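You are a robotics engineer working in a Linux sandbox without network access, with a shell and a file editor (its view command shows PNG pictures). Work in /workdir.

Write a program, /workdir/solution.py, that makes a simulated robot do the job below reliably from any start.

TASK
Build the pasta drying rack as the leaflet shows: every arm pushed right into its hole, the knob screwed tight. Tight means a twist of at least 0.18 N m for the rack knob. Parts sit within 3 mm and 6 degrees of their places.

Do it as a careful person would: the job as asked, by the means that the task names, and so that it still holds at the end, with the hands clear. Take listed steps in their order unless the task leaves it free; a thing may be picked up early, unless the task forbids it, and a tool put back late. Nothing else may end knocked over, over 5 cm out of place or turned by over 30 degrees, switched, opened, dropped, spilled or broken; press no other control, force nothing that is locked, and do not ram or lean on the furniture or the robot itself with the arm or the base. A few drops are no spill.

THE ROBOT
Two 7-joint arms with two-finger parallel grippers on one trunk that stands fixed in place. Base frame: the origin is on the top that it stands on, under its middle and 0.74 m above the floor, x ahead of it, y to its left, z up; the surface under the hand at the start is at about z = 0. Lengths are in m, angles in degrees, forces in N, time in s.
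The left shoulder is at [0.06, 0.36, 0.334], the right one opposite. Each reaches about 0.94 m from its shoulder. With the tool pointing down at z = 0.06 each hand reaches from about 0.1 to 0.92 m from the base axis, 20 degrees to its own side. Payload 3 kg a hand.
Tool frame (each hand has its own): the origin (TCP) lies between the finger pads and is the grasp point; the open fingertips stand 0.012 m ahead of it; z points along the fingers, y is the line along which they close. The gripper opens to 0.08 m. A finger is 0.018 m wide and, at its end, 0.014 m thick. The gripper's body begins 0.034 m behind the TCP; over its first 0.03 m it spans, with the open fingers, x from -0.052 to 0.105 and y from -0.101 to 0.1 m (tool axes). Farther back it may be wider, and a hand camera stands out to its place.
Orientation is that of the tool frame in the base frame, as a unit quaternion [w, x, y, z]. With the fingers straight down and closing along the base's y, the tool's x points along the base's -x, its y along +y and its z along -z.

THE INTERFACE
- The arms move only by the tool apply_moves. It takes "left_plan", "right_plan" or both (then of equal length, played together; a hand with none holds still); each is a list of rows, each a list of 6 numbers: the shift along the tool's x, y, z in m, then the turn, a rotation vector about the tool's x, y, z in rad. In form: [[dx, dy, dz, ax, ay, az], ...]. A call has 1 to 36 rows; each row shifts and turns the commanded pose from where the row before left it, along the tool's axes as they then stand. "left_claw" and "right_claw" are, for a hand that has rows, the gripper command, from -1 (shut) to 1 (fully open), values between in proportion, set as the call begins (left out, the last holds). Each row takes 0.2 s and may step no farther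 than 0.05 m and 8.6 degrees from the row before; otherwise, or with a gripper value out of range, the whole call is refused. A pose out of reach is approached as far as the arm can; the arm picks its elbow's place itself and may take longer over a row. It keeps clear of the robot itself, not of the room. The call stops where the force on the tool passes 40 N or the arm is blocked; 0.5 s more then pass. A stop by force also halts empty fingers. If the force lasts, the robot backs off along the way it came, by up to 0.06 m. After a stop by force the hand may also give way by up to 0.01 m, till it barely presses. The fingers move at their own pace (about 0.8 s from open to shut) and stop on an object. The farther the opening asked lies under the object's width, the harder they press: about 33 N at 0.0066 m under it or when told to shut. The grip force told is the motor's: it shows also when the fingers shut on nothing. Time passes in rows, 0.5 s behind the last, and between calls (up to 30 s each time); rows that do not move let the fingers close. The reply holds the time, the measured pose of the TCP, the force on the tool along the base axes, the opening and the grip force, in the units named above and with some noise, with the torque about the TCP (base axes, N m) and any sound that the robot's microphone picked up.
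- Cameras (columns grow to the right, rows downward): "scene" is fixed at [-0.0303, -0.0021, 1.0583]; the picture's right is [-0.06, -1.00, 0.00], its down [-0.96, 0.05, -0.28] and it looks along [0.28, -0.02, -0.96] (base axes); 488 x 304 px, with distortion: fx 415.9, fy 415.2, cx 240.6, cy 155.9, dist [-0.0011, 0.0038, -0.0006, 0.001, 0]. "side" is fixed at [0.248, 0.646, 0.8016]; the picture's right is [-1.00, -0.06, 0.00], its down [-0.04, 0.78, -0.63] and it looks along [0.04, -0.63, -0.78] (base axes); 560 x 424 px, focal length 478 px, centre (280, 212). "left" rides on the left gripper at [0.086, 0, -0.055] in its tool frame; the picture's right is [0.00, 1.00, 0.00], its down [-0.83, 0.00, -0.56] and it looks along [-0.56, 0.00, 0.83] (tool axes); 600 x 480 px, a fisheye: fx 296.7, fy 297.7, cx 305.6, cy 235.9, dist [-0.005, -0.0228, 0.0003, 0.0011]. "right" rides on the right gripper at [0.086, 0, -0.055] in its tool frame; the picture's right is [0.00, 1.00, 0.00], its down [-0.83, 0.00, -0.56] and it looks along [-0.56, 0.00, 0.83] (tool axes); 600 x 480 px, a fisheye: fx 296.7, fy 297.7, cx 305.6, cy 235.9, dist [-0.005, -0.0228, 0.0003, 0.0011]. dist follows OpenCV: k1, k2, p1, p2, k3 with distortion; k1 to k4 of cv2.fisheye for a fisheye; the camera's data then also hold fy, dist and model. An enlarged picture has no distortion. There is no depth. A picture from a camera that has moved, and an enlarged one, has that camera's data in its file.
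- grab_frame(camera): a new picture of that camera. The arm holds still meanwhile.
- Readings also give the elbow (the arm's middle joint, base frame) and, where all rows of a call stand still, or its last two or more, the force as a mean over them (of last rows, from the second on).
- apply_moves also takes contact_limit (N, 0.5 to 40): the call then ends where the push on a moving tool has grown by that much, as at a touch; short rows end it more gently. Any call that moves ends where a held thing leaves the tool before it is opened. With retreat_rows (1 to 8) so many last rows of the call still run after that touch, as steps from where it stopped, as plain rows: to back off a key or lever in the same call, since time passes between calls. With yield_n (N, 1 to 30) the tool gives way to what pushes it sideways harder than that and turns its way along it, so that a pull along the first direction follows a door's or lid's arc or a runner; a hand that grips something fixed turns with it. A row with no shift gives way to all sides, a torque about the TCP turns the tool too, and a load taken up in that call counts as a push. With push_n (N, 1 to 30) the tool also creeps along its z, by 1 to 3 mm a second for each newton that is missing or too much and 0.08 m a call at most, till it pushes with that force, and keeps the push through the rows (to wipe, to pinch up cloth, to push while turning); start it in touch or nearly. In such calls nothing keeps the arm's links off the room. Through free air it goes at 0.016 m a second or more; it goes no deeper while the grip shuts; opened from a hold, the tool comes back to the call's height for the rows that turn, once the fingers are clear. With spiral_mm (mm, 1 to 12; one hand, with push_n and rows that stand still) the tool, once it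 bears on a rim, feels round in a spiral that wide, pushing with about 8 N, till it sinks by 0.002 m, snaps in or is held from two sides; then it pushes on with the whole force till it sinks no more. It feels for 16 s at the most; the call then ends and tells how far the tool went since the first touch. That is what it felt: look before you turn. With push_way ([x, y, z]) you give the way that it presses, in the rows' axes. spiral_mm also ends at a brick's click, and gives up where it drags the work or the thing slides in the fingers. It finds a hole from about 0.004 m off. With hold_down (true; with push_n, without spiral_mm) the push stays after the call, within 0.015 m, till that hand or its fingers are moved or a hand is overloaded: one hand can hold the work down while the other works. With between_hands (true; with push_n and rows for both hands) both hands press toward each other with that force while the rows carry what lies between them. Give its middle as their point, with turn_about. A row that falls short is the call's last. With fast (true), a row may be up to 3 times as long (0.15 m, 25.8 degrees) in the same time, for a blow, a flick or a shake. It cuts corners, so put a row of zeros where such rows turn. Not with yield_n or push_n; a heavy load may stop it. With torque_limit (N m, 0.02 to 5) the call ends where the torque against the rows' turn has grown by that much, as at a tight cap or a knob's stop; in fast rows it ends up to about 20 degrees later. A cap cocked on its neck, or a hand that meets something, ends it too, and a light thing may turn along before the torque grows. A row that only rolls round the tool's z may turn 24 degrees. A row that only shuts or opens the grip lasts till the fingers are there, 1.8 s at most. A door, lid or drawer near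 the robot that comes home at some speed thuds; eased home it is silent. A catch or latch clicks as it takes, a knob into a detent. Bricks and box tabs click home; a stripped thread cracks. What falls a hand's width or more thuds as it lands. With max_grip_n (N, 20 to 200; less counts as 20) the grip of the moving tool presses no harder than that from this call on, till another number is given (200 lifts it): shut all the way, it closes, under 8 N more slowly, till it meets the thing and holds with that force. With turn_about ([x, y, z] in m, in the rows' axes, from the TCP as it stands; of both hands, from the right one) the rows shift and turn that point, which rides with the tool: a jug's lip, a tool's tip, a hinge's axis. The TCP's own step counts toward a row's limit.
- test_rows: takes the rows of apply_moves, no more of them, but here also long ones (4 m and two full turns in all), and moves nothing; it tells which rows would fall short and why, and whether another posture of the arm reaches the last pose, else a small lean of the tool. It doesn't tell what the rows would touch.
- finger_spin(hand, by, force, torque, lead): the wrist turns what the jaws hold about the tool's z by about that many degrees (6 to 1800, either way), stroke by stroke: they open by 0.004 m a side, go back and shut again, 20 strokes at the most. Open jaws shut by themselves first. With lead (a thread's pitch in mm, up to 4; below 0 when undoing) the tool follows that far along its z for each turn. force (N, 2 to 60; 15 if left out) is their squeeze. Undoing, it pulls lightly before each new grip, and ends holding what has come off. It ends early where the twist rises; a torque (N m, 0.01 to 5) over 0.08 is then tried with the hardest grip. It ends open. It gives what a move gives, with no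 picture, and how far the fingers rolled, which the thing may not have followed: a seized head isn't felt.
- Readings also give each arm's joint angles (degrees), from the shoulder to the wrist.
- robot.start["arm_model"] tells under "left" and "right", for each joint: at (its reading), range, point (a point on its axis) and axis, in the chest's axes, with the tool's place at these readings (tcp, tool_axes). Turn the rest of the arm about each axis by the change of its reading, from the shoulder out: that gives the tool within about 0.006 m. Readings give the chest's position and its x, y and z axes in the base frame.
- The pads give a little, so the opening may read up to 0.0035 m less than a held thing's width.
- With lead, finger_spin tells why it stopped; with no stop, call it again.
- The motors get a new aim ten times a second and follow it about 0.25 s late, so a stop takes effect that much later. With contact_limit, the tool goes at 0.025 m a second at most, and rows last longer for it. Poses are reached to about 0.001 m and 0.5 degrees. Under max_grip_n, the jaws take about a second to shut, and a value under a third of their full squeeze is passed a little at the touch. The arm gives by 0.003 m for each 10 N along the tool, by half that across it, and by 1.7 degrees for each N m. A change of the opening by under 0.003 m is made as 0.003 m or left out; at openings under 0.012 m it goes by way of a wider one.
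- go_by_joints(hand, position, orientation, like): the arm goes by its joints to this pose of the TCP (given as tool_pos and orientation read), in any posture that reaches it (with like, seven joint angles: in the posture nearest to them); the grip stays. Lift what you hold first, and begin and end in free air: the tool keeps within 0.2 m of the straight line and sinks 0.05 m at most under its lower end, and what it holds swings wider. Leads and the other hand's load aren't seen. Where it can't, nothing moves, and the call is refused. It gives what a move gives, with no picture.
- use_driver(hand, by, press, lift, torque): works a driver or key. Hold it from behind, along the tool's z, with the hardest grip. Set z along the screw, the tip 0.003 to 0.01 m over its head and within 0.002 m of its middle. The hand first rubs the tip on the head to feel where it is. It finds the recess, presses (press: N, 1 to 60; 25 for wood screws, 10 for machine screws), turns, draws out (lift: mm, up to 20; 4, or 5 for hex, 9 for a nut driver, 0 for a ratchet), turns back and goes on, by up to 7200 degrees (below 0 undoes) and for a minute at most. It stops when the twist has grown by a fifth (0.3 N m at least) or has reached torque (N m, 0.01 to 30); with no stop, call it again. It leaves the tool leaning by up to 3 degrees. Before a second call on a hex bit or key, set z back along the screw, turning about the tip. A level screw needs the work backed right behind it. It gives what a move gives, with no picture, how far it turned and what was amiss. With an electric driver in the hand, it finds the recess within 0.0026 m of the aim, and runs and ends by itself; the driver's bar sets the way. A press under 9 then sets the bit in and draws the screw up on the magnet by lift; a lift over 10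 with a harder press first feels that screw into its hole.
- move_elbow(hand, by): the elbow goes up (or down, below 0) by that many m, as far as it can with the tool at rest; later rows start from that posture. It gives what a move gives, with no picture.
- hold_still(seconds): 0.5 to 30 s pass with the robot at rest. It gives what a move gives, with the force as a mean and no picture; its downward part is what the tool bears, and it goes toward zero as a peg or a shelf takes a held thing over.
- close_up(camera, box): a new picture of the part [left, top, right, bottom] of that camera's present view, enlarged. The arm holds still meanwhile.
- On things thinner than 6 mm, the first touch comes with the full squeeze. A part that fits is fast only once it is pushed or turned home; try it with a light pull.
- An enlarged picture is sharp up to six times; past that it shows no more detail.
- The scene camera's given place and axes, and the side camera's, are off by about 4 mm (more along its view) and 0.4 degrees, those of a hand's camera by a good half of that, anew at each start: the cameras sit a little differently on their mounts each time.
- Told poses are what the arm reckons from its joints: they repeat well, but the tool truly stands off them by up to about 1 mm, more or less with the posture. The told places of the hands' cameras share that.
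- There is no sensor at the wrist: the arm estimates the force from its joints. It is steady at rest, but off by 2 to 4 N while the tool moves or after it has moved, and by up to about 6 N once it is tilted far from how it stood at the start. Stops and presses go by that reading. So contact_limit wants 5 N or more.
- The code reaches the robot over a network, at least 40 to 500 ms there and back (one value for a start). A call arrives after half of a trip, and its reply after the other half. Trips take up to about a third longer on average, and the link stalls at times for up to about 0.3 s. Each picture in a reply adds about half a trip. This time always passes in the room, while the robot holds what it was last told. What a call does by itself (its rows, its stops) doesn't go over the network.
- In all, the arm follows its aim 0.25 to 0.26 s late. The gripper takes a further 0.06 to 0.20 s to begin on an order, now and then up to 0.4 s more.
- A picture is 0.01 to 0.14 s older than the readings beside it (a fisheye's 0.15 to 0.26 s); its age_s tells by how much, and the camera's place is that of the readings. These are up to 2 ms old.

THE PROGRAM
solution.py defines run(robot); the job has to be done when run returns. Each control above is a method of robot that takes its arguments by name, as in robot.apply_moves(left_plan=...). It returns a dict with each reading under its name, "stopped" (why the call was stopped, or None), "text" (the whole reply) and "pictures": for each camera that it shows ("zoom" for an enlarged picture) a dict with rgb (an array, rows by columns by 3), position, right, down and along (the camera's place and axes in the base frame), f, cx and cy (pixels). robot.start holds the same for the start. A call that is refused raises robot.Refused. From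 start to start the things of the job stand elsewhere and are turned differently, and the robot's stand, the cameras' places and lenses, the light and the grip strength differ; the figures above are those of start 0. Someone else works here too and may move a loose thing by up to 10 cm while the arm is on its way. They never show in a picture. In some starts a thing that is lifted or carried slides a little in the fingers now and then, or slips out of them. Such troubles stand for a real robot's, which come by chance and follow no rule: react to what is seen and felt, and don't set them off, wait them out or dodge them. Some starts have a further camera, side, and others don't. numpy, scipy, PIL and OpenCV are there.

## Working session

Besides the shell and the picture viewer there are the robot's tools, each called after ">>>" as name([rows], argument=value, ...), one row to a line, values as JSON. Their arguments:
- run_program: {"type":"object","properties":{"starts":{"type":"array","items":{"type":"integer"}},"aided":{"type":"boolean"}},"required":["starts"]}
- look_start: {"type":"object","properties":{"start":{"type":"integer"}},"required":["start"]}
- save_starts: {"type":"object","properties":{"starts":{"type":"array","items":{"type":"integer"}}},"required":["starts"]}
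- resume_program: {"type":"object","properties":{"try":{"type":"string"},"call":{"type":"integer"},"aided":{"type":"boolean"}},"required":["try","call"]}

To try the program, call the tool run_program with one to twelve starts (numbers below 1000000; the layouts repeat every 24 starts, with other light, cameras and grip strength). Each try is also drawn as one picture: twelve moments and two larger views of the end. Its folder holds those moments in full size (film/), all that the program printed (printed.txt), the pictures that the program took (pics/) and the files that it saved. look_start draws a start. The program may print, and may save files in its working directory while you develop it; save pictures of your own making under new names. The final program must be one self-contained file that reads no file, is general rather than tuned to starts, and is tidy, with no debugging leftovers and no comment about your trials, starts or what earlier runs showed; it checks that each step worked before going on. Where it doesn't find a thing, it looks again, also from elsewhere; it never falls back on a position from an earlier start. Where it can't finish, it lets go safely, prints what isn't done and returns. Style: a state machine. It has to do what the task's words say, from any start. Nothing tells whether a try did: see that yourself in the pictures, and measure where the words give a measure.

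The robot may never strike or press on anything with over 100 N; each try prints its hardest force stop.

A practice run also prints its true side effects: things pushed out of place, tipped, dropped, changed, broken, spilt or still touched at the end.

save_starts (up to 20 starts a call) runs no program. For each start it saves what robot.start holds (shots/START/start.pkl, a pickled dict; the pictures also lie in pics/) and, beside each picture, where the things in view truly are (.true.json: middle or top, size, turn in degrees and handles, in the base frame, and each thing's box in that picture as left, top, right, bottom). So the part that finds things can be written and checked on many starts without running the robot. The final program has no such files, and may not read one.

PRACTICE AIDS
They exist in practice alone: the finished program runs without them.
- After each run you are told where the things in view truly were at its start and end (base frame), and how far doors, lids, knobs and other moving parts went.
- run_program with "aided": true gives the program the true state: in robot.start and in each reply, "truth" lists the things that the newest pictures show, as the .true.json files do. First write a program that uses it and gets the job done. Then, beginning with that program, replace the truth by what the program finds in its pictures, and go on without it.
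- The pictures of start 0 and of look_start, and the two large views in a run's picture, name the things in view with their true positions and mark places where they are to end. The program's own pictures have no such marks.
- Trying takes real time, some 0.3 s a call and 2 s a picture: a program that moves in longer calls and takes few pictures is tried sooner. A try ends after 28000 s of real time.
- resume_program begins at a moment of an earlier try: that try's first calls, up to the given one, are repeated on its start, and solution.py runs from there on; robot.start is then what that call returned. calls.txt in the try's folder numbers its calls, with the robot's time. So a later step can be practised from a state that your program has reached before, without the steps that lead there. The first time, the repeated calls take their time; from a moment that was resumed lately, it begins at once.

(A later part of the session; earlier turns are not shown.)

View /workdir/dev/m0.png

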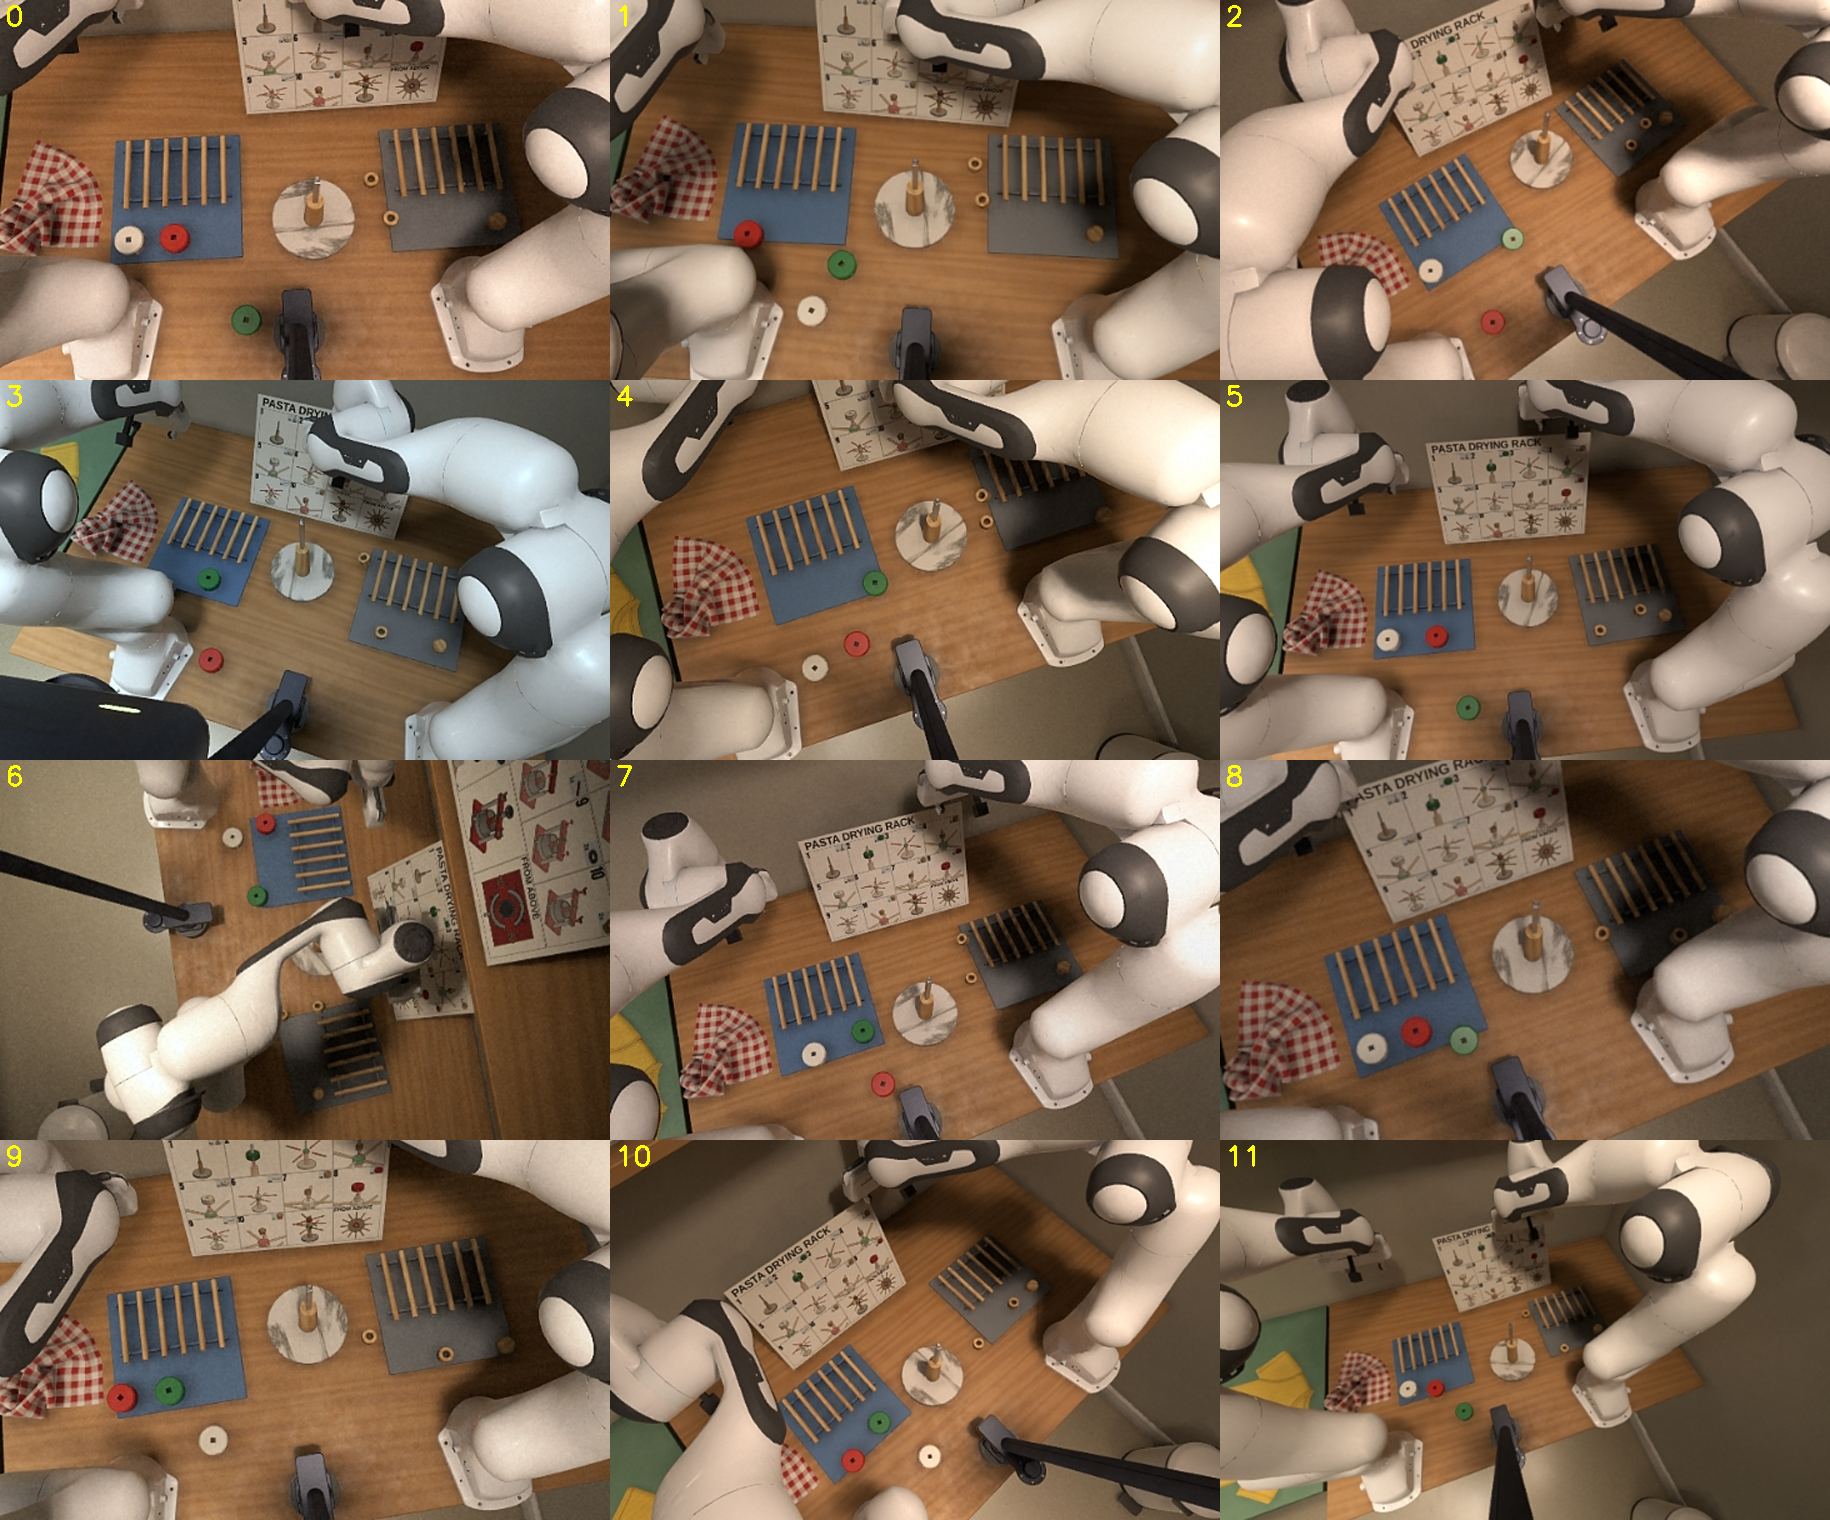

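View /workdir/dev/m1.png

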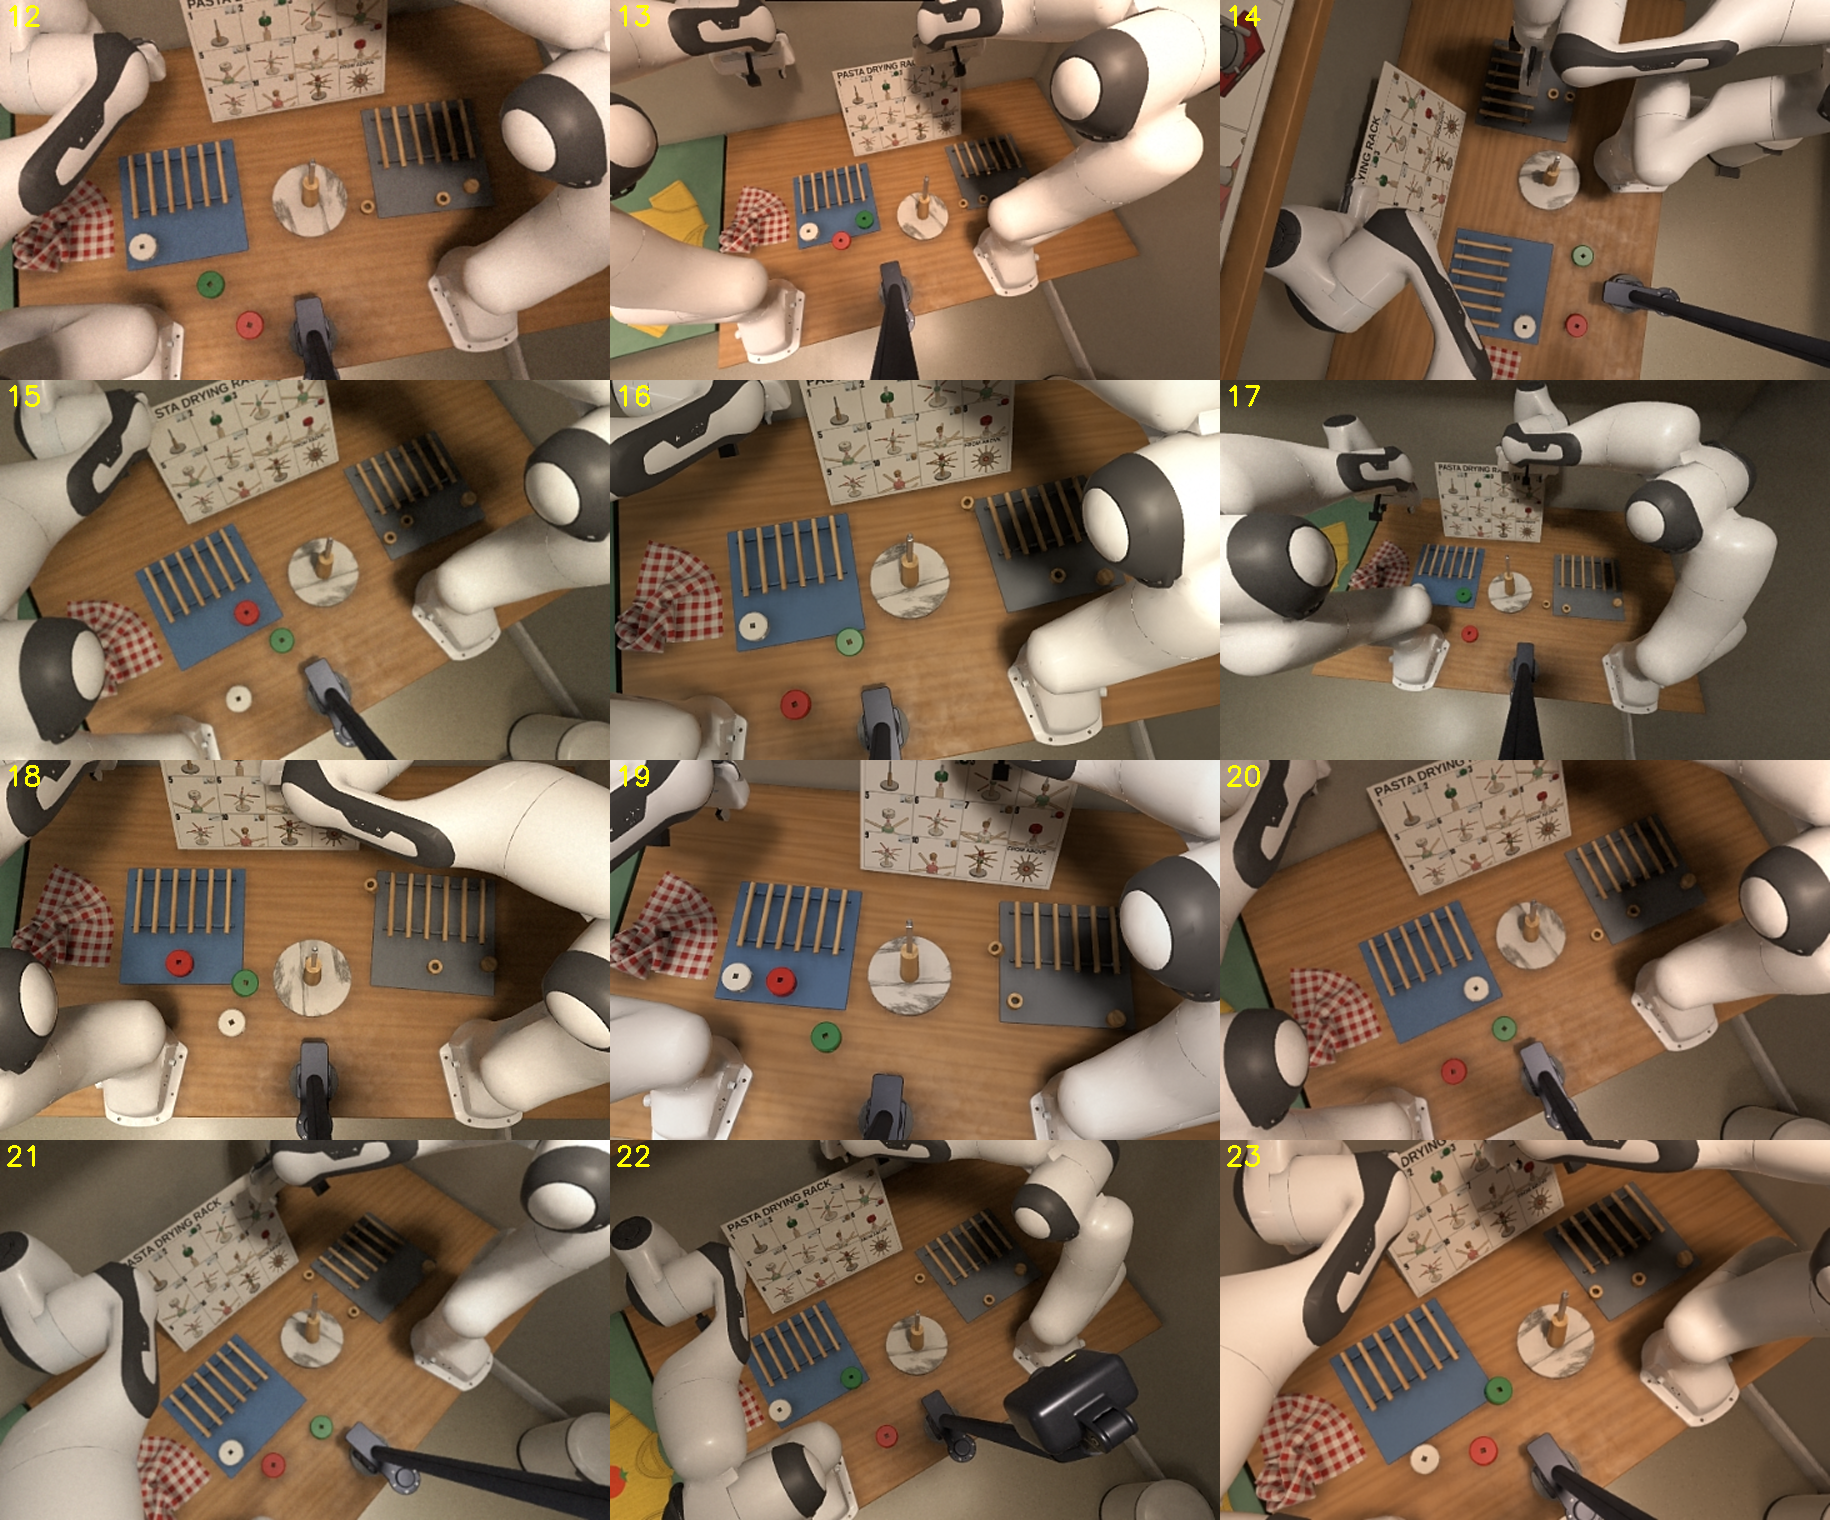

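```bash
cd /workdir; cat > dev/truth.py <<'E'
import json,glob,sys
def load(s):
    out={}
    for f in glob.glob(f'/workdir/shots/{s}/pics/*.true.json'):
        for t in json.load(open(f))['things']:
            out[(t['name'],tuple(t['centre']))]=t
    return sorted(out.values(),key=lambda t:(t['name'],t['centre'][1]))
if __name__=='__main__':
  for s in range(24):
    print('---',s)
    T=load(s)
    for t in T:
        if t['name']!='rack arm': print('  ',t['name'],t['centre'],t['size'],t['yaw'],t['tilt'],t['foot_top_z'],{k:v for k,v in t.items() if k not in('name','centre','size','yaw','tilt','foot_top_z','box')})
    print('   arms',[(t['centre'][0],t['centre'][1],t['yaw']) for t in T if t['name']=='rack arm'])
E
python3 dev/truth.py
```

```text
--- 0
   green rack hub [0.029, 0.1, 0.013] [0.058, 0.058, 0.026] -106.0 0 [0.0, 0.026] {}
   pasta rack stand [0.226, -0.043, 0.141] [0.17, 0.17, 0.281] 176.0 0 [0.0, 0.281] {}
   rack spacer [0.215, -0.2, 0.019] [0.03, 0.03, 0.022] -124.0 0 [0.008, 0.03] {}
   rack spacer [0.303, -0.169, 0.011] [0.03, 0.03, 0.022] 6.0 0 [0.0, 0.022] {}
   red rack hub [0.198, 0.24, 0.021] [0.058, 0.058, 0.026] -30.0 0 [0.008, 0.034] {}
   white rack hub [0.198, 0.33, 0.021] [0.058, 0.058, 0.026] -60.0 0 [0.008, 0.034] {}
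   arms [(0.336, -0.392, 1.0), (0.335, -0.352, 1.0), (0.335, -0.312, 1.0), (0.334, -0.272, 1.0), (0.334, -0.232, 1.0), (0.34, 0.18, 0.0), (0.34, 0.22, 0.0), (0.34, 0.26, 0.0), (0.34, 0.3, 0.0), (0.34, 0.34, 0.0)]
--- 1
   green rack hub [0.162, 0.157, 0.013] [0.058, 0.058, 0.026] -41.0 0 [0.0, 0.026] {}
   pasta rack stand [0.29, 0.015, 0.141] [0.17, 0.17, 0.281] -90.0 0 [0.0, 0.281] {}
   rack spacer [0.314, -0.129, 0.016] [0.03, 0.03, 0.022] -91.0 21 [0.0, 0.031] {}
   rack spacer [0.396, -0.11, 0.011] [0.03, 0.03, 0.022] -122.0 0 [0.0, 0.022] {}
   red rack hub [0.213, 0.354, 0.021] [0.058, 0.058, 0.026] 72.0 0 [0.008, 0.034] {}
   white rack hub [0.067, 0.207, 0.013] [0.058, 0.058, 0.026] -83.0 0 [0.0, 0.026] {}
   arms [(0.39, -0.335, 0.0), (0.39, -0.295, 0.0), (0.39, -0.255, 0.0), (0.39, -0.215, 0.0), (0.39, -0.175, 0.0), (0.39, 0.23, 0.0), (0.39, 0.27, 0.0), (0.39, 0.31, 0.0), (0.39, 0.35, 0.0), (0.39, 0.39, 0.0)]
--- 2
   green rack hub [0.199, 0.028, 0.02] [0.058, 0.058, 0.026] 75.0 15 [-0.002, 0.041] {}
   pasta rack stand [0.342, -0.159, 0.141] [0.17, 0.17, 0.281] -168.0 0 [0.0, 0.281] {}
   rack spacer [0.266, -0.457, 0.019] [0.03, 0.03, 0.022] 149.0 0 [0.008, 0.03] {}
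   rack spacer [0.236, -0.383, 0.019] [0.03, 0.03, 0.022] 145.0 0 [0.008, 0.03] {}
   red rack hub [0.054, 0.179, 0.013] [0.058, 0.058, 0.026] 120.0 0 [0.0, 0.026] {}
   white rack hub [0.241, 0.242, 0.021] [0.058, 0.058, 0.026] 91.0 0 [0.008, 0.034] {}
   arms [(0.386, -0.481, 5.0), (0.382, -0.441, 5.0), (0.379, -0.401, 5.0), (0.375, -0.361, 5.0), (0.371, -0.321, 5.0), (0.39, 0.08, 0.0), (0.39, 0.12, 0.0), (0.39, 0.16, 0.0), (0.39, 0.2, 0.0), (0.39, 0.24, 0.0)]
--- 3
   green rack hub [0.251, 0.297, 0.021] [0.058, 0.058, 0.026] 8.0 0 [0.008, 0.034] {}
   pasta rack stand [0.349, 0.072, 0.141] [0.17, 0.17, 0.281] 91.0 0 [0.0, 0.281] {}
   rack spacer [0.243, -0.163, 0.019] [0.03, 0.03, 0.022] 146.0 0 [0.008, 0.03] {}
   rack spacer [0.429, -0.076, 0.015] [0.03, 0.03, 0.022] 62.0 18 [-0.002, 0.032] {}
   red rack hub [0.055, 0.214, 0.013] [0.058, 0.058, 0.026] 158.0 0 [0.0, 0.026] {}
   white rack hub [0.192, 0.404, 0.019] [0.058, 0.058, 0.026] -143.0 12 [-0.002, 0.04] {}
   arms [(0.39, -0.285, 0.0), (0.39, -0.245, 0.0), (0.39, -0.205, 0.0), (0.39, -0.165, 0.0), (0.39, -0.125, 0.0), (0.39, 0.28, 0.0), (0.39, 0.32, 0.0), (0.39, 0.36, 0.0), (0.39, 0.4, 0.0), (0.39, 0.44, 0.0)]
--- 4
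   green rack hub [0.225, 0.026, 0.021] [0.058, 0.058, 0.026] 160.0 0 [0.008, 0.034] {}
   pasta rack stand [0.294, -0.133, 0.141] [0.17, 0.17, 0.281] -167.0 0 [0.0, 0.281] {}
   rack spacer [0.348, -0.283, 0.017] [0.03, 0.03, 0.022] -74.0 31 [-0.002, 0.035] {}
   rack spacer [0.284, -0.269, 0.011] [0.03, 0.03, 0.022] -2.0 0 [0.0, 0.022] {}
   red rack hub [0.106, 0.108, 0.013] [0.058, 0.058, 0.026] -64.0 0 [0.0, 0.026] {}
   white rack hub [0.084, 0.212, 0.013] [0.058, 0.058, 0.026] 151.0 0 [0.0, 0.026] {}
   arms [(0.39, -0.485, 0.0), (0.39, -0.445, 0.0), (0.39, -0.405, 0.0), (0.39, -0.365, 0.0), (0.39, -0.325, 0.0), (0.39, 0.08, 0.0), (0.39, 0.12, 0.0), (0.39, 0.16, 0.0), (0.39, 0.2, 0.0), (0.39, 0.24, 0.0)]
--- 5
   green rack hub [0.057, 0.129, 0.013] [0.058, 0.058, 0.026] -69.0 0 [0.0, 0.026] {}
   pasta rack stand [0.334, -0.051, 0.141] [0.17, 0.17, 0.281] -120.0 0 [0.0, 0.281] {}
   rack spacer [0.262, -0.35, 0.019] [0.03, 0.03, 0.022] 154.0 0 [0.008, 0.03] {}
   rack spacer [0.216, -0.231, 0.019] [0.03, 0.03, 0.022] 72.0 0 [0.008, 0.03] {}
   red rack hub [0.245, 0.203, 0.021] [0.058, 0.058, 0.026] 88.0 0 [0.008, 0.034] {}
   white rack hub [0.248, 0.33, 0.021] [0.058, 0.058, 0.026] -60.0 0 [0.008, 0.034] {}
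   arms [(0.378, -0.383, 3.0), (0.375, -0.343, 3.0), (0.373, -0.303, 3.0), (0.37, -0.263, 3.0), (0.368, -0.223, 3.0), (0.39, 0.18, 0.0), (0.39, 0.22, 0.0), (0.39, 0.26, 0.0), (0.39, 0.3, 0.0), (0.39, 0.34, 0.0)]
--- 6
   green rack hub [0.197, 0.039, 0.02] [0.058, 0.058, 0.026] -170.0 15 [-0.001, 0.041] {}
   pasta rack stand [0.348, -0.131, 0.141] [0.17, 0.17, 0.281] -156.0 0 [0.0, 0.281] {}
   rack spacer [0.215, -0.308, 0.016] [0.03, 0.03, 0.022] -174.0 23 [0.0, 0.032] {}
   rack spacer [0.317, -0.302, 0.017] [0.03, 0.03, 0.022] -162.0 30 [-0.002, 0.035] {}
   red rack hub [0.252, 0.246, 0.021] [0.058, 0.058, 0.026] -18.0 0 [0.008, 0.034] {}
   white rack hub [0.151, 0.221, 0.013] [0.058, 0.058, 0.026] -77.0 0 [0.0, 0.026] {}
   arms [(0.394, -0.499, 5.0), (0.391, -0.459, 5.0), (0.387, -0.419, 5.0), (0.384, -0.38, 5.0), (0.381, -0.34, 5.0), (0.389, 0.078, -1.0), (0.389, 0.118, -1.0), (0.39, 0.158, -1.0), (0.39, 0.198, -1.0), (0.391, 0.238, -1.0)]
--- 7
   green rack hub [0.252, 0.058, 0.021] [0.058, 0.058, 0.026] -93.0 0 [0.008, 0.034] {}
   pasta rack stand [0.243, -0.109, 0.141] [0.17, 0.17, 0.281] 178.0 0 [0.0, 0.281] {}
   rack spacer [0.404, -0.289, 0.017] [0.03, 0.03, 0.022] -80.0 32 [-0.002, 0.035] {}
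   rack spacer [0.288, -0.262, 0.011] [0.03, 0.03, 0.022] 152.0 0 [0.0, 0.022] {}
   red rack hub [0.113, 0.053, 0.013] [0.058, 0.058, 0.026] 112.0 0 [0.0, 0.026] {}
   white rack hub [0.24, 0.19, 0.021] [0.058, 0.058, 0.026] 115.0 0 [0.008, 0.034] {}
   arms [(0.365, -0.49, -1.0), (0.366, -0.45, -1.0), (0.367, -0.41, -1.0), (0.368, -0.37, -1.0), (0.369, -0.33, -1.0), (0.396, 0.08, -3.0), (0.398, 0.12, -3.0), (0.4, 0.16, -3.0), (0.402, 0.2, -3.0), (0.404, 0.24, -3.0)]
--- 8
   green rack hub [0.149, 0.058, 0.02] [0.058, 0.058, 0.026] 0.0 15 [0.0, 0.04] {}
   pasta rack stand [0.267, -0.135, 0.141] [0.17, 0.17, 0.281] -113.0 0 [0.0, 0.281] {}
   rack spacer [0.189, -0.434, 0.019] [0.03, 0.03, 0.022] -121.0 0 [0.008, 0.03] {}
   rack spacer [0.253, -0.291, 0.017] [0.03, 0.03, 0.022] 8.0 30 [-0.001, 0.035] {}
   red rack hub [0.198, 0.14, 0.021] [0.058, 0.058, 0.026] -30.0 0 [0.008, 0.034] {}
   white rack hub [0.198, 0.23, 0.021] [0.058, 0.058, 0.026] -60.0 0 [0.008, 0.034] {}
   arms [(0.337, -0.49, 2.0), (0.336, -0.45, 2.0), (0.334, -0.41, 2.0), (0.333, -0.37, 2.0), (0.332, -0.33, 2.0), (0.34, 0.08, 0.0), (0.34, 0.12, 0.0), (0.34, 0.16, 0.0), (0.34, 0.2, 0.0), (0.34, 0.24, 0.0)]
--- 9
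   green rack hub [0.243, 0.258, 0.021] [0.058, 0.058, 0.026] 10.0 0 [0.008, 0.034] {}
   pasta rack stand [0.338, -0.044, 0.141] [0.17, 0.17, 0.281] -92.0 0 [0.0, 0.281] {}
   rack spacer [0.226, -0.314, 0.019] [0.03, 0.03, 0.022] -70.0 0 [0.008, 0.03] {}
   rack spacer [0.29, -0.167, 0.011] [0.03, 0.03, 0.022] 12.0 0 [0.0, 0.022] {}
   red rack hub [0.244, 0.356, 0.021] [0.058, 0.058, 0.026] 105.0 0 [0.008, 0.034] {}
   white rack hub [0.131, 0.183, 0.013] [0.058, 0.058, 0.026] -67.0 0 [0.0, 0.026] {}
   arms [(0.39, -0.389, 0.0), (0.39, -0.349, 0.0), (0.39, -0.309, 0.0), (0.39, -0.269, 0.0), (0.389, -0.229, 0.0), (0.39, 0.18, 0.0), (0.39, 0.22, 0.0), (0.39, 0.26, 0.0), (0.39, 0.3, 0.0), (0.39, 0.34, 0.0)]
--- 10
   green rack hub [0.253, 0.191, 0.021] [0.058, 0.058, 0.026] 71.0 0 [0.008, 0.034] {}
   pasta rack stand [0.254, -0.003, 0.141] [0.17, 0.17, 0.281] -93.0 0 [0.0, 0.281] {}
   rack spacer [0.251, -0.33, 0.019] [0.03, 0.03, 0.022] -90.0 0 [0.008, 0.03] {}
   rack spacer [0.233, -0.165, 0.011] [0.03, 0.03, 0.022] 43.0 0 [0.0, 0.022] {}
   red rack hub [0.226, 0.304, 0.021] [0.058, 0.058, 0.026] 56.0 0 [0.008, 0.034] {}
   white rack hub [0.101, 0.151, 0.013] [0.058, 0.058, 0.026] -93.0 0 [0.0, 0.026] {}
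   arms [(0.392, -0.389, 0.0), (0.391, -0.349, 0.0), (0.391, -0.309, 0.0), (0.391, -0.269, 0.0), (0.391, -0.229, 0.0), (0.401, 0.184, 0.0), (0.401, 0.224, 0.0), (0.4, 0.264, 0.0), (0.4, 0.304, 0.0), (0.4, 0.344, 0.0)]
--- 11
   green rack hub [0.113, 0.114, 0.013] [0.058, 0.058, 0.026] 22.0 0 [0.0, 0.026] {}
   pasta rack stand [0.243, -0.102, 0.141] [0.17, 0.17, 0.281] 152.0 0 [0.0, 0.281] {}
   rack spacer [0.216, -0.299, 0.019] [0.03, 0.03, 0.022] 123.0 0 [0.008, 0.03] {}
   rack spacer [0.414, -0.214, 0.011] [0.03, 0.03, 0.022] -124.0 0 [0.0, 0.022] {}
   red rack hub [0.221, 0.19, 0.021] [0.058, 0.058, 0.026] -82.0 0 [0.008, 0.034] {}
   white rack hub [0.248, 0.28, 0.021] [0.058, 0.058, 0.026] -60.0 0 [0.008, 0.034] {}
   arms [(0.39, -0.435, 0.0), (0.39, -0.395, 0.0), (0.39, -0.355, 0.0), (0.39, -0.315, 0.0), (0.39, -0.275, 0.0), (0.39, 0.13, 0.0), (0.39, 0.17, 0.0), (0.39, 0.21, 0.0), (0.39, 0.25, 0.0), (0.39, 0.29, 0.0)]
--- 12
   green rack hub [0.143, 0.197, 0.013] [0.058, 0.058, 0.026] -53.0 0 [0.0, 0.026] {}
   pasta rack stand [0.293, -0.048, 0.141] [0.17, 0.17, 0.281] -93.0 0 [0.0, 0.281] {}
   rack spacer [0.24, -0.341, 0.019] [0.03, 0.03, 0.022] -170.0 0 [0.008, 0.03] {}
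   rack spacer [0.253, -0.172, 0.011] [0.03, 0.03, 0.022] 105.0 0 [0.0, 0.022] {}
   red rack hub [0.045, 0.126, 0.013] [0.058, 0.058, 0.026] 30.0 0 [0.0, 0.026] {}
   white rack hub [0.248, 0.33, 0.021] [0.058, 0.058, 0.026] -60.0 0 [0.008, 0.034] {}
   arms [(0.398, -0.398, -3.0), (0.401, -0.358, -3.0), (0.403, -0.318, -3.0), (0.405, -0.278, -3.0), (0.407, -0.238, -3.0), (0.39, 0.18, 0.0), (0.39, 0.22, 0.0), (0.39, 0.26, 0.0), (0.39, 0.3, 0.0), (0.39, 0.34, 0.0)]
--- 13
   green rack hub [0.248, 0.05, 0.021] [0.058, 0.058, 0.026] -90.0 0 [0.008, 0.034] {}
   pasta rack stand [0.22, -0.141, 0.141] [0.17, 0.17, 0.281] -69.0 0 [0.0, 0.281] {}
   rack spacer [0.223, -0.354, 0.019] [0.03, 0.03, 0.022] 57.0 0 [0.008, 0.03] {}
   rack spacer [0.225, -0.288, 0.017] [0.03, 0.03, 0.022] -102.0 29 [-0.001, 0.035] {}
   red rack hub [0.196, 0.134, 0.019] [0.058, 0.058, 0.026] -64.0 13 [-0.002, 0.041] {}
   white rack hub [0.248, 0.23, 0.021] [0.058, 0.058, 0.026] -60.0 0 [0.008, 0.034] {}
   arms [(0.388, -0.491, 0.0), (0.388, -0.451, 0.0), (0.388, -0.411, 0.0), (0.389, -0.371, 0.0), (0.389, -0.331, 0.0), (0.39, 0.08, 0.0), (0.39, 0.12, 0.0), (0.39, 0.16, 0.0), (0.39, 0.2, 0.0), (0.39, 0.24, 0.0)]
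--- 14
   green rack hub [0.124, -0.077, 0.013] [0.058, 0.058, 0.026] -40.0 0 [0.0, 0.026] {}
   pasta rack stand [0.246, -0.269, 0.141] [0.17, 0.17, 0.281] -80.0 0 [0.0, 0.281] {}
   rack spacer [0.227, -0.516, 0.019] [0.03, 0.03, 0.022] 26.0 0 [0.008, 0.03] {}
   rack spacer [0.276, -0.515, 0.019] [0.03, 0.03, 0.022] 179.0 0 [0.008, 0.03] {}
   red rack hub [0.113, 0.105, 0.013] [0.058, 0.058, 0.026] -137.0 0 [0.0, 0.026] {}
   white rack hub [0.248, 0.13, 0.021] [0.058, 0.058, 0.026] -60.0 0 [0.008, 0.034] {}
   arms [(0.393, -0.587, -2.0), (0.394, -0.547, -2.0), (0.396, -0.507, -2.0), (0.397, -0.467, -2.0), (0.399, -0.427, -2.0), (0.39, -0.02, 0.0), (0.39, 0.02, 0.0), (0.39, 0.06, 0.0), (0.39, 0.1, 0.0), (0.39, 0.14, 0.0)]
--- 15
   green rack hub [0.155, 0.036, 0.013] [0.058, 0.058, 0.026] 7.0 0 [0.0, 0.026] {}
   pasta rack stand [0.253, -0.129, 0.141] [0.17, 0.17, 0.281] 162.0 0 [0.0, 0.281] {}
   rack spacer [0.264, -0.371, 0.019] [0.03, 0.03, 0.022] 12.0 0 [0.008, 0.03] {}
   rack spacer [0.247, -0.313, 0.019] [0.03, 0.03, 0.022] 127.0 0 [0.008, 0.03] {}
   red rack hub [0.251, 0.078, 0.021] [0.058, 0.058, 0.026] -5.0 0 [0.008, 0.034] {}
   white rack hub [0.087, 0.184, 0.013] [0.058, 0.058, 0.026] 114.0 0 [0.0, 0.026] {}
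   arms [(0.37, -0.498, -4.0), (0.373, -0.458, -4.0), (0.376, -0.419, -4.0), (0.378, -0.379, -4.0), (0.381, -0.339, -4.0), (0.39, 0.08, 0.0), (0.39, 0.12, 0.0), (0.39, 0.16, 0.0), (0.39, 0.2, 0.0), (0.39, 0.24, 0.0)]
--- 16
   green rack hub [0.183, 0.04, 0.017] [0.058, 0.058, 0.026] 14.0 9 [-0.001, 0.036] {}
   pasta rack stand [0.293, -0.105, 0.141] [0.17, 0.17, 0.281] 180.0 0 [0.0, 0.281] {}
   rack spacer [0.243, -0.416, 0.019] [0.03, 0.03, 0.022] 67.0 0 [0.008, 0.03] {}
   rack spacer [0.444, -0.265, 0.015] [0.03, 0.03, 0.022] -144.0 20 [-0.002, 0.033] {}
   red rack hub [0.077, 0.165, 0.013] [0.058, 0.058, 0.026] 75.0 0 [0.0, 0.026] {}
   white rack hub [0.248, 0.23, 0.021] [0.058, 0.058, 0.026] -60.0 0 [0.008, 0.034] {}
   arms [(0.384, -0.478, 4.0), (0.381, -0.438, 4.0), (0.378, -0.398, 4.0), (0.375, -0.358, 4.0), (0.373, -0.318, 4.0), (0.39, 0.08, 0.0), (0.39, 0.12, 0.0), (0.39, 0.16, 0.0), (0.39, 0.2, 0.0), (0.39, 0.24, 0.0)]
--- 17
   green rack hub [0.248, 0.25, 0.021] [0.058, 0.058, 0.026] -90.0 0 [0.008, 0.034] {}
   pasta rack stand [0.282, 0.076, 0.141] [0.17, 0.17, 0.281] -169.0 0 [0.0, 0.281] {}
   rack spacer [0.228, -0.139, 0.019] [0.03, 0.03, 0.022] 33.0 0 [0.008, 0.03] {}
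   rack spacer [0.241, -0.065, 0.011] [0.03, 0.03, 0.022] -142.0 0 [0.0, 0.022] {}
   red rack hub [0.105, 0.201, 0.013] [0.058, 0.058, 0.026] 137.0 0 [0.0, 0.026] {}
   white rack hub [0.248, 0.43, 0.021] [0.058, 0.058, 0.026] -60.0 0 [0.008, 0.034] {}
   arms [(0.39, -0.285, 0.0), (0.39, -0.245, 0.0), (0.39, -0.205, 0.0), (0.39, -0.165, 0.0), (0.39, -0.125, 0.0), (0.39, 0.28, 0.0), (0.39, 0.32, 0.0), (0.39, 0.36, 0.0), (0.39, 0.4, 0.0), (0.39, 0.44, 0.0)]
--- 18
   green rack hub [0.205, 0.148, 0.019] [0.058, 0.058, 0.026] 176.0 13 [-0.001, 0.04] {}
   pasta rack stand [0.219, 0.002, 0.141] [0.17, 0.17, 0.281] 86.0 0 [0.0, 0.281] {}
   rack spacer [0.241, -0.262, 0.019] [0.03, 0.03, 0.022] -64.0 0 [0.008, 0.03] {}
   rack spacer [0.429, -0.132, 0.016] [0.03, 0.03, 0.022] -85.0 22 [-0.001, 0.032] {}
   red rack hub [0.248, 0.29, 0.021] [0.058, 0.058, 0.026] -30.0 0 [0.008, 0.034] {}
   white rack hub [0.12, 0.173, 0.013] [0.058, 0.058, 0.026] 150.0 0 [0.0, 0.026] {}
   arms [(0.371, -0.334, -5.0), (0.374, -0.294, -5.0), (0.378, -0.254, -5.0), (0.381, -0.214, -5.0), (0.384, -0.174, -5.0), (0.39, 0.23, 0.0), (0.39, 0.27, 0.0), (0.39, 0.31, 0.0), (0.39, 0.35, 0.0), (0.39, 0.39, 0.0)]
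--- 19
   green rack hub [0.146, 0.134, 0.013] [0.058, 0.058, 0.026] 118.0 0 [0.0, 0.026] {}
   pasta rack stand [0.29, -0.016, 0.141] [0.17, 0.17, 0.281] -179.0 0 [0.0, 0.281] {}
   rack spacer [0.251, -0.23, 0.019] [0.03, 0.03, 0.022] -111.0 0 [0.008, 0.03] {}
   rack spacer [0.361, -0.192, 0.016] [0.03, 0.03, 0.022] 17.0 28 [-0.002, 0.035] {}
   red rack hub [0.248, 0.24, 0.021] [0.058, 0.058, 0.026] -30.0 0 [0.008, 0.034] {}
   white rack hub [0.248, 0.33, 0.021] [0.058, 0.058, 0.026] -60.0 0 [0.008, 0.034] {}
   arms [(0.401, -0.393, 2.0), (0.4, -0.353, 2.0), (0.398, -0.313, 2.0), (0.397, -0.273, 2.0), (0.396, -0.234, 2.0), (0.39, 0.18, 0.0), (0.39, 0.22, 0.0), (0.39, 0.26, 0.0), (0.39, 0.3, 0.0), (0.39, 0.34, 0.0)]
--- 20
   green rack hub [0.133, 0.035, 0.013] [0.058, 0.058, 0.026] -153.0 0 [0.0, 0.026] {}
   pasta rack stand [0.312, -0.118, 0.141] [0.17, 0.17, 0.281] -86.0 0 [0.0, 0.281] {}
   rack spacer [0.258, -0.371, 0.019] [0.03, 0.03, 0.022] 91.0 0 [0.008, 0.03] {}
   rack spacer [0.244, -0.265, 0.011] [0.03, 0.03, 0.022] 102.0 0 [0.0, 0.022] {}
   red rack hub [0.094, 0.181, 0.013] [0.058, 0.058, 0.026] 134.0 0 [0.0, 0.026] {}
   white rack hub [0.246, 0.056, 0.021] [0.058, 0.058, 0.026] 46.0 0 [0.008, 0.034] {}
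   arms [(0.39, -0.485, 0.0), (0.39, -0.445, 0.0), (0.39, -0.405, 0.0), (0.39, -0.365, 0.0), (0.39, -0.325, 0.0), (0.39, 0.08, 0.0), (0.39, 0.12, 0.0), (0.39, 0.16, 0.0), (0.39, 0.2, 0.0), (0.39, 0.24, 0.0)]
--- 21
   green rack hub [0.131, 0.033, 0.013] [0.058, 0.058, 0.026] 36.0 0 [0.0, 0.026] {}
   pasta rack stand [0.312, -0.127, 0.141] [0.17, 0.17, 0.281] -85.0 0 [0.0, 0.281] {}
   rack spacer [0.279, -0.262, 0.011] [0.03, 0.03, 0.022] 162.0 0 [0.0, 0.022] {}
   rack spacer [0.449, -0.261, 0.011] [0.03, 0.03, 0.022] 139.0 0 [0.0, 0.022] {}
   red rack hub [0.153, 0.18, 0.013] [0.058, 0.058, 0.026] 8.0 0 [0.0, 0.026] {}
   white rack hub [0.248, 0.23, 0.021] [0.058, 0.058, 0.026] -60.0 0 [0.008, 0.034] {}
   arms [(0.39, -0.485, 0.0), (0.39, -0.445, 0.0), (0.39, -0.405, 0.0), (0.39, -0.365, 0.0), (0.39, -0.325, 0.0), (0.39, 0.08, 0.0), (0.39, 0.12, 0.0), (0.39, 0.16, 0.0), (0.39, 0.2, 0.0), (0.39, 0.24, 0.0)]
--- 22
   green rack hub [0.229, 0.147, 0.021] [0.058, 0.058, 0.026] -15.0 0 [0.008, 0.034] {}
   pasta rack stand [0.223, -0.053, 0.141] [0.17, 0.17, 0.281] 151.0 0 [0.0, 0.281] {}
   rack spacer [0.231, -0.293, 0.019] [0.03, 0.03, 0.022] 80.0 0 [0.008, 0.03] {}
   rack spacer [0.389, -0.161, 0.011] [0.03, 0.03, 0.022] -52.0 0 [0.0, 0.022] {}
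   red rack hub [0.047, 0.142, 0.013] [0.058, 0.058, 0.026] -127.0 0 [0.0, 0.026] {}
   white rack hub [0.246, 0.351, 0.021] [0.058, 0.058, 0.026] 40.0 0 [0.008, 0.034] {}
   arms [(0.403, -0.392, 3.0), (0.401, -0.352, 3.0), (0.399, -0.312, 3.0), (0.396, -0.273, 3.0), (0.394, -0.233, 3.0), (0.39, 0.18, 0.0), (0.39, 0.22, 0.0), (0.39, 0.26, 0.0), (0.39, 0.3, 0.0), (0.39, 0.34, 0.0)]
--- 23
   green rack hub [0.208, 0.003, 0.02] [0.058, 0.058, 0.026] -12.0 14 [-0.002, 0.042] {}
   pasta rack stand [0.235, -0.163, 0.141] [0.17, 0.17, 0.281] 172.0 0 [0.0, 0.281] {}
   rack spacer [0.249, -0.401, 0.019] [0.03, 0.03, 0.022] 30.0 0 [0.008, 0.03] {}
   rack spacer [0.277, -0.302, 0.019] [0.03, 0.03, 0.022] 96.0 0 [0.008, 0.03] {}
   red rack hub [0.12, 0.096, 0.013] [0.058, 0.058, 0.026] -143.0 0 [0.0, 0.026] {}
   white rack hub [0.172, 0.203, 0.013] [0.058, 0.058, 0.026] 157.0 0 [0.0, 0.026] {}
   arms [(0.39, -0.488, -1.0), (0.39, -0.448, -1.0), (0.391, -0.408, -1.0), (0.391, -0.368, -1.0), (0.391, -0.328, -1.0), (0.39, 0.08, 0.0), (0.39, 0.12, 0.0), (0.39, 0.16, 0.0), (0.39, 0.2, 0.0), (0.39, 0.24, 0.0)]
```

>>> look_start(start=5)

```text
time: 0.0
left_tool_pos: [0.5352, 0.2976, 0.2854]
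left_orientation: [0.0, -0.001, 1.0, 0.0]
left_force: [0.0, 0.0, 0.0]
left_moment: [0.0, 0.0, 0.0]
left_width: 0.08
left_gripper_force: 0.3
left_joint angles: [4.9, -8.4, 2.5, 135.6, 0.5, 52.8, 7.2]
left_elbow: [0.095, 0.353, 0.6591]
right_tool_pos: [0.6421, -0.1619, 0.3359]
right_orientation: [0.0, 0.0, 1.0, 0.0]
right_force: [0.0, 0.0, 0.0]
right_moment: [0.0, 0.0, 0.0]
right_width: 0.08
right_gripper_force: 0.1
right_joint angles: [13.6, 11.5, 5.6, 103.1, -1.2, 65.5, 19.6]
right_elbow: [0.1971, -0.3179, 0.6269]
chest position: [-0.0, -0.0, 0.3339]
chest axes: [[1.0, 0.0, 0.0], [0.0, 1.0, 0.0], [0.0, 0.0, 1.0]]
pictures: runs/003_start5/pics/000_scene.png, runs/003_start5/pics/000_right.png, runs/003_start5/pics/000_left.png, runs/003_start5/pics/000_side.png
```

```bash
cd /workdir; cat > dev/lib0.py <<'E'
import numpy as np, cv2, pickle
from scipy.spatial.transform import Rotation as Rot
def quat2R(q): return Rot.from_quat([q[1],q[2],q[3],q[0]]).as_matrix()
def R2quat(R):
    q=Rot.from_matrix(R).as_quat(); return [float(q[3]),float(q[0]),float(q[1]),float(q[2])]
DOWN=np.diag([-1.,1,-1])
def Rz(d): return Rot.from_euler('z',d,degrees=True).as_matrix()
def Ry(d): return Rot.from_euler('y',d,degrees=True).as_matrix()
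def Rx(d): return Rot.from_euler('x',d,degrees=True).as_matrix()
class H:
    def __init__(s,robot):
        s.r=robot; s.last=robot.start
    def pose(s,h): return np.array(s.last[h+'_tool_pos']),quat2R(s.last[h+'_orientation'])
    def rows(s,h,p,R,step=0.04,astep=8):
        p0,R0=s.pose(h)
        rv=Rot.from_matrix(R0.T@R).as_rotvec()
        n=int(max(1,np.ceil(np.linalg.norm(p-p0)/step),np.ceil(np.degrees(np.linalg.norm(rv))/astep)))
        out=[];Rc=R0
        for i in range(n):
            out.append([*(Rc.T@((p-p0)/n)),*(rv/n)])
            Rc=Rc@Rot.from_rotvec(rv/n).as_matrix()
        return [[float(x) for x in r] for r in out]
    def go(s,h,p,R,claw=None,step=0.04,**kw):
        rows=s.rows(h,np.array(p,float),R,step)
        while rows:
            a={h+'_plan':rows[:36]}; rows=rows[36:]
            if claw is not None: a[h+'_claw']=claw
            s.last=s.r.apply_moves(**a,**kw)
            if s.last['stopped']: print('STOP',s.last['stopped']); break
        return s.last
E
cat dev/lib0.py > solution.py; cat >> solution.py <<'E'
def run(robot):
    h=H(robot)
    r=h.go('left',[0.45,0.45,0.40],DOWN)
    print(r['text']); print(r.keys(), r['pictures'].keys())
    r=h.go('right',[0.42,-0.07,0.36],DOWN)
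    r=robot.grab_frame(camera='right')
    print(r['text'])
    for box in ([0,60,300,300],[300,60,600,300],[0,200,300,440],[300,200,600,440]):
        r=robot.close_up(camera='right',box=box)
        print(r['text']); print({k:(v if k!='rgb' else v.shape) for k,v in r['pictures']['zoom'].items()})
    r=h.go('right',[0.42,-0.45,0.40],DOWN)
    r=robot.grab_frame(camera='scene')
    r=robot.close_up(camera='scene',box=[160,40,300,140])
    print(r['text']); print({k:(v if k!='rgb' else v.shape) for k,v in r['pictures']['zoom'].items()})
    for x0 in (165,225):
        for y0 in (55,90):
            r=robot.close_up(camera='scene',box=[x0,y0,x0+70,y0+48])
E
```

```text
(no output)
```

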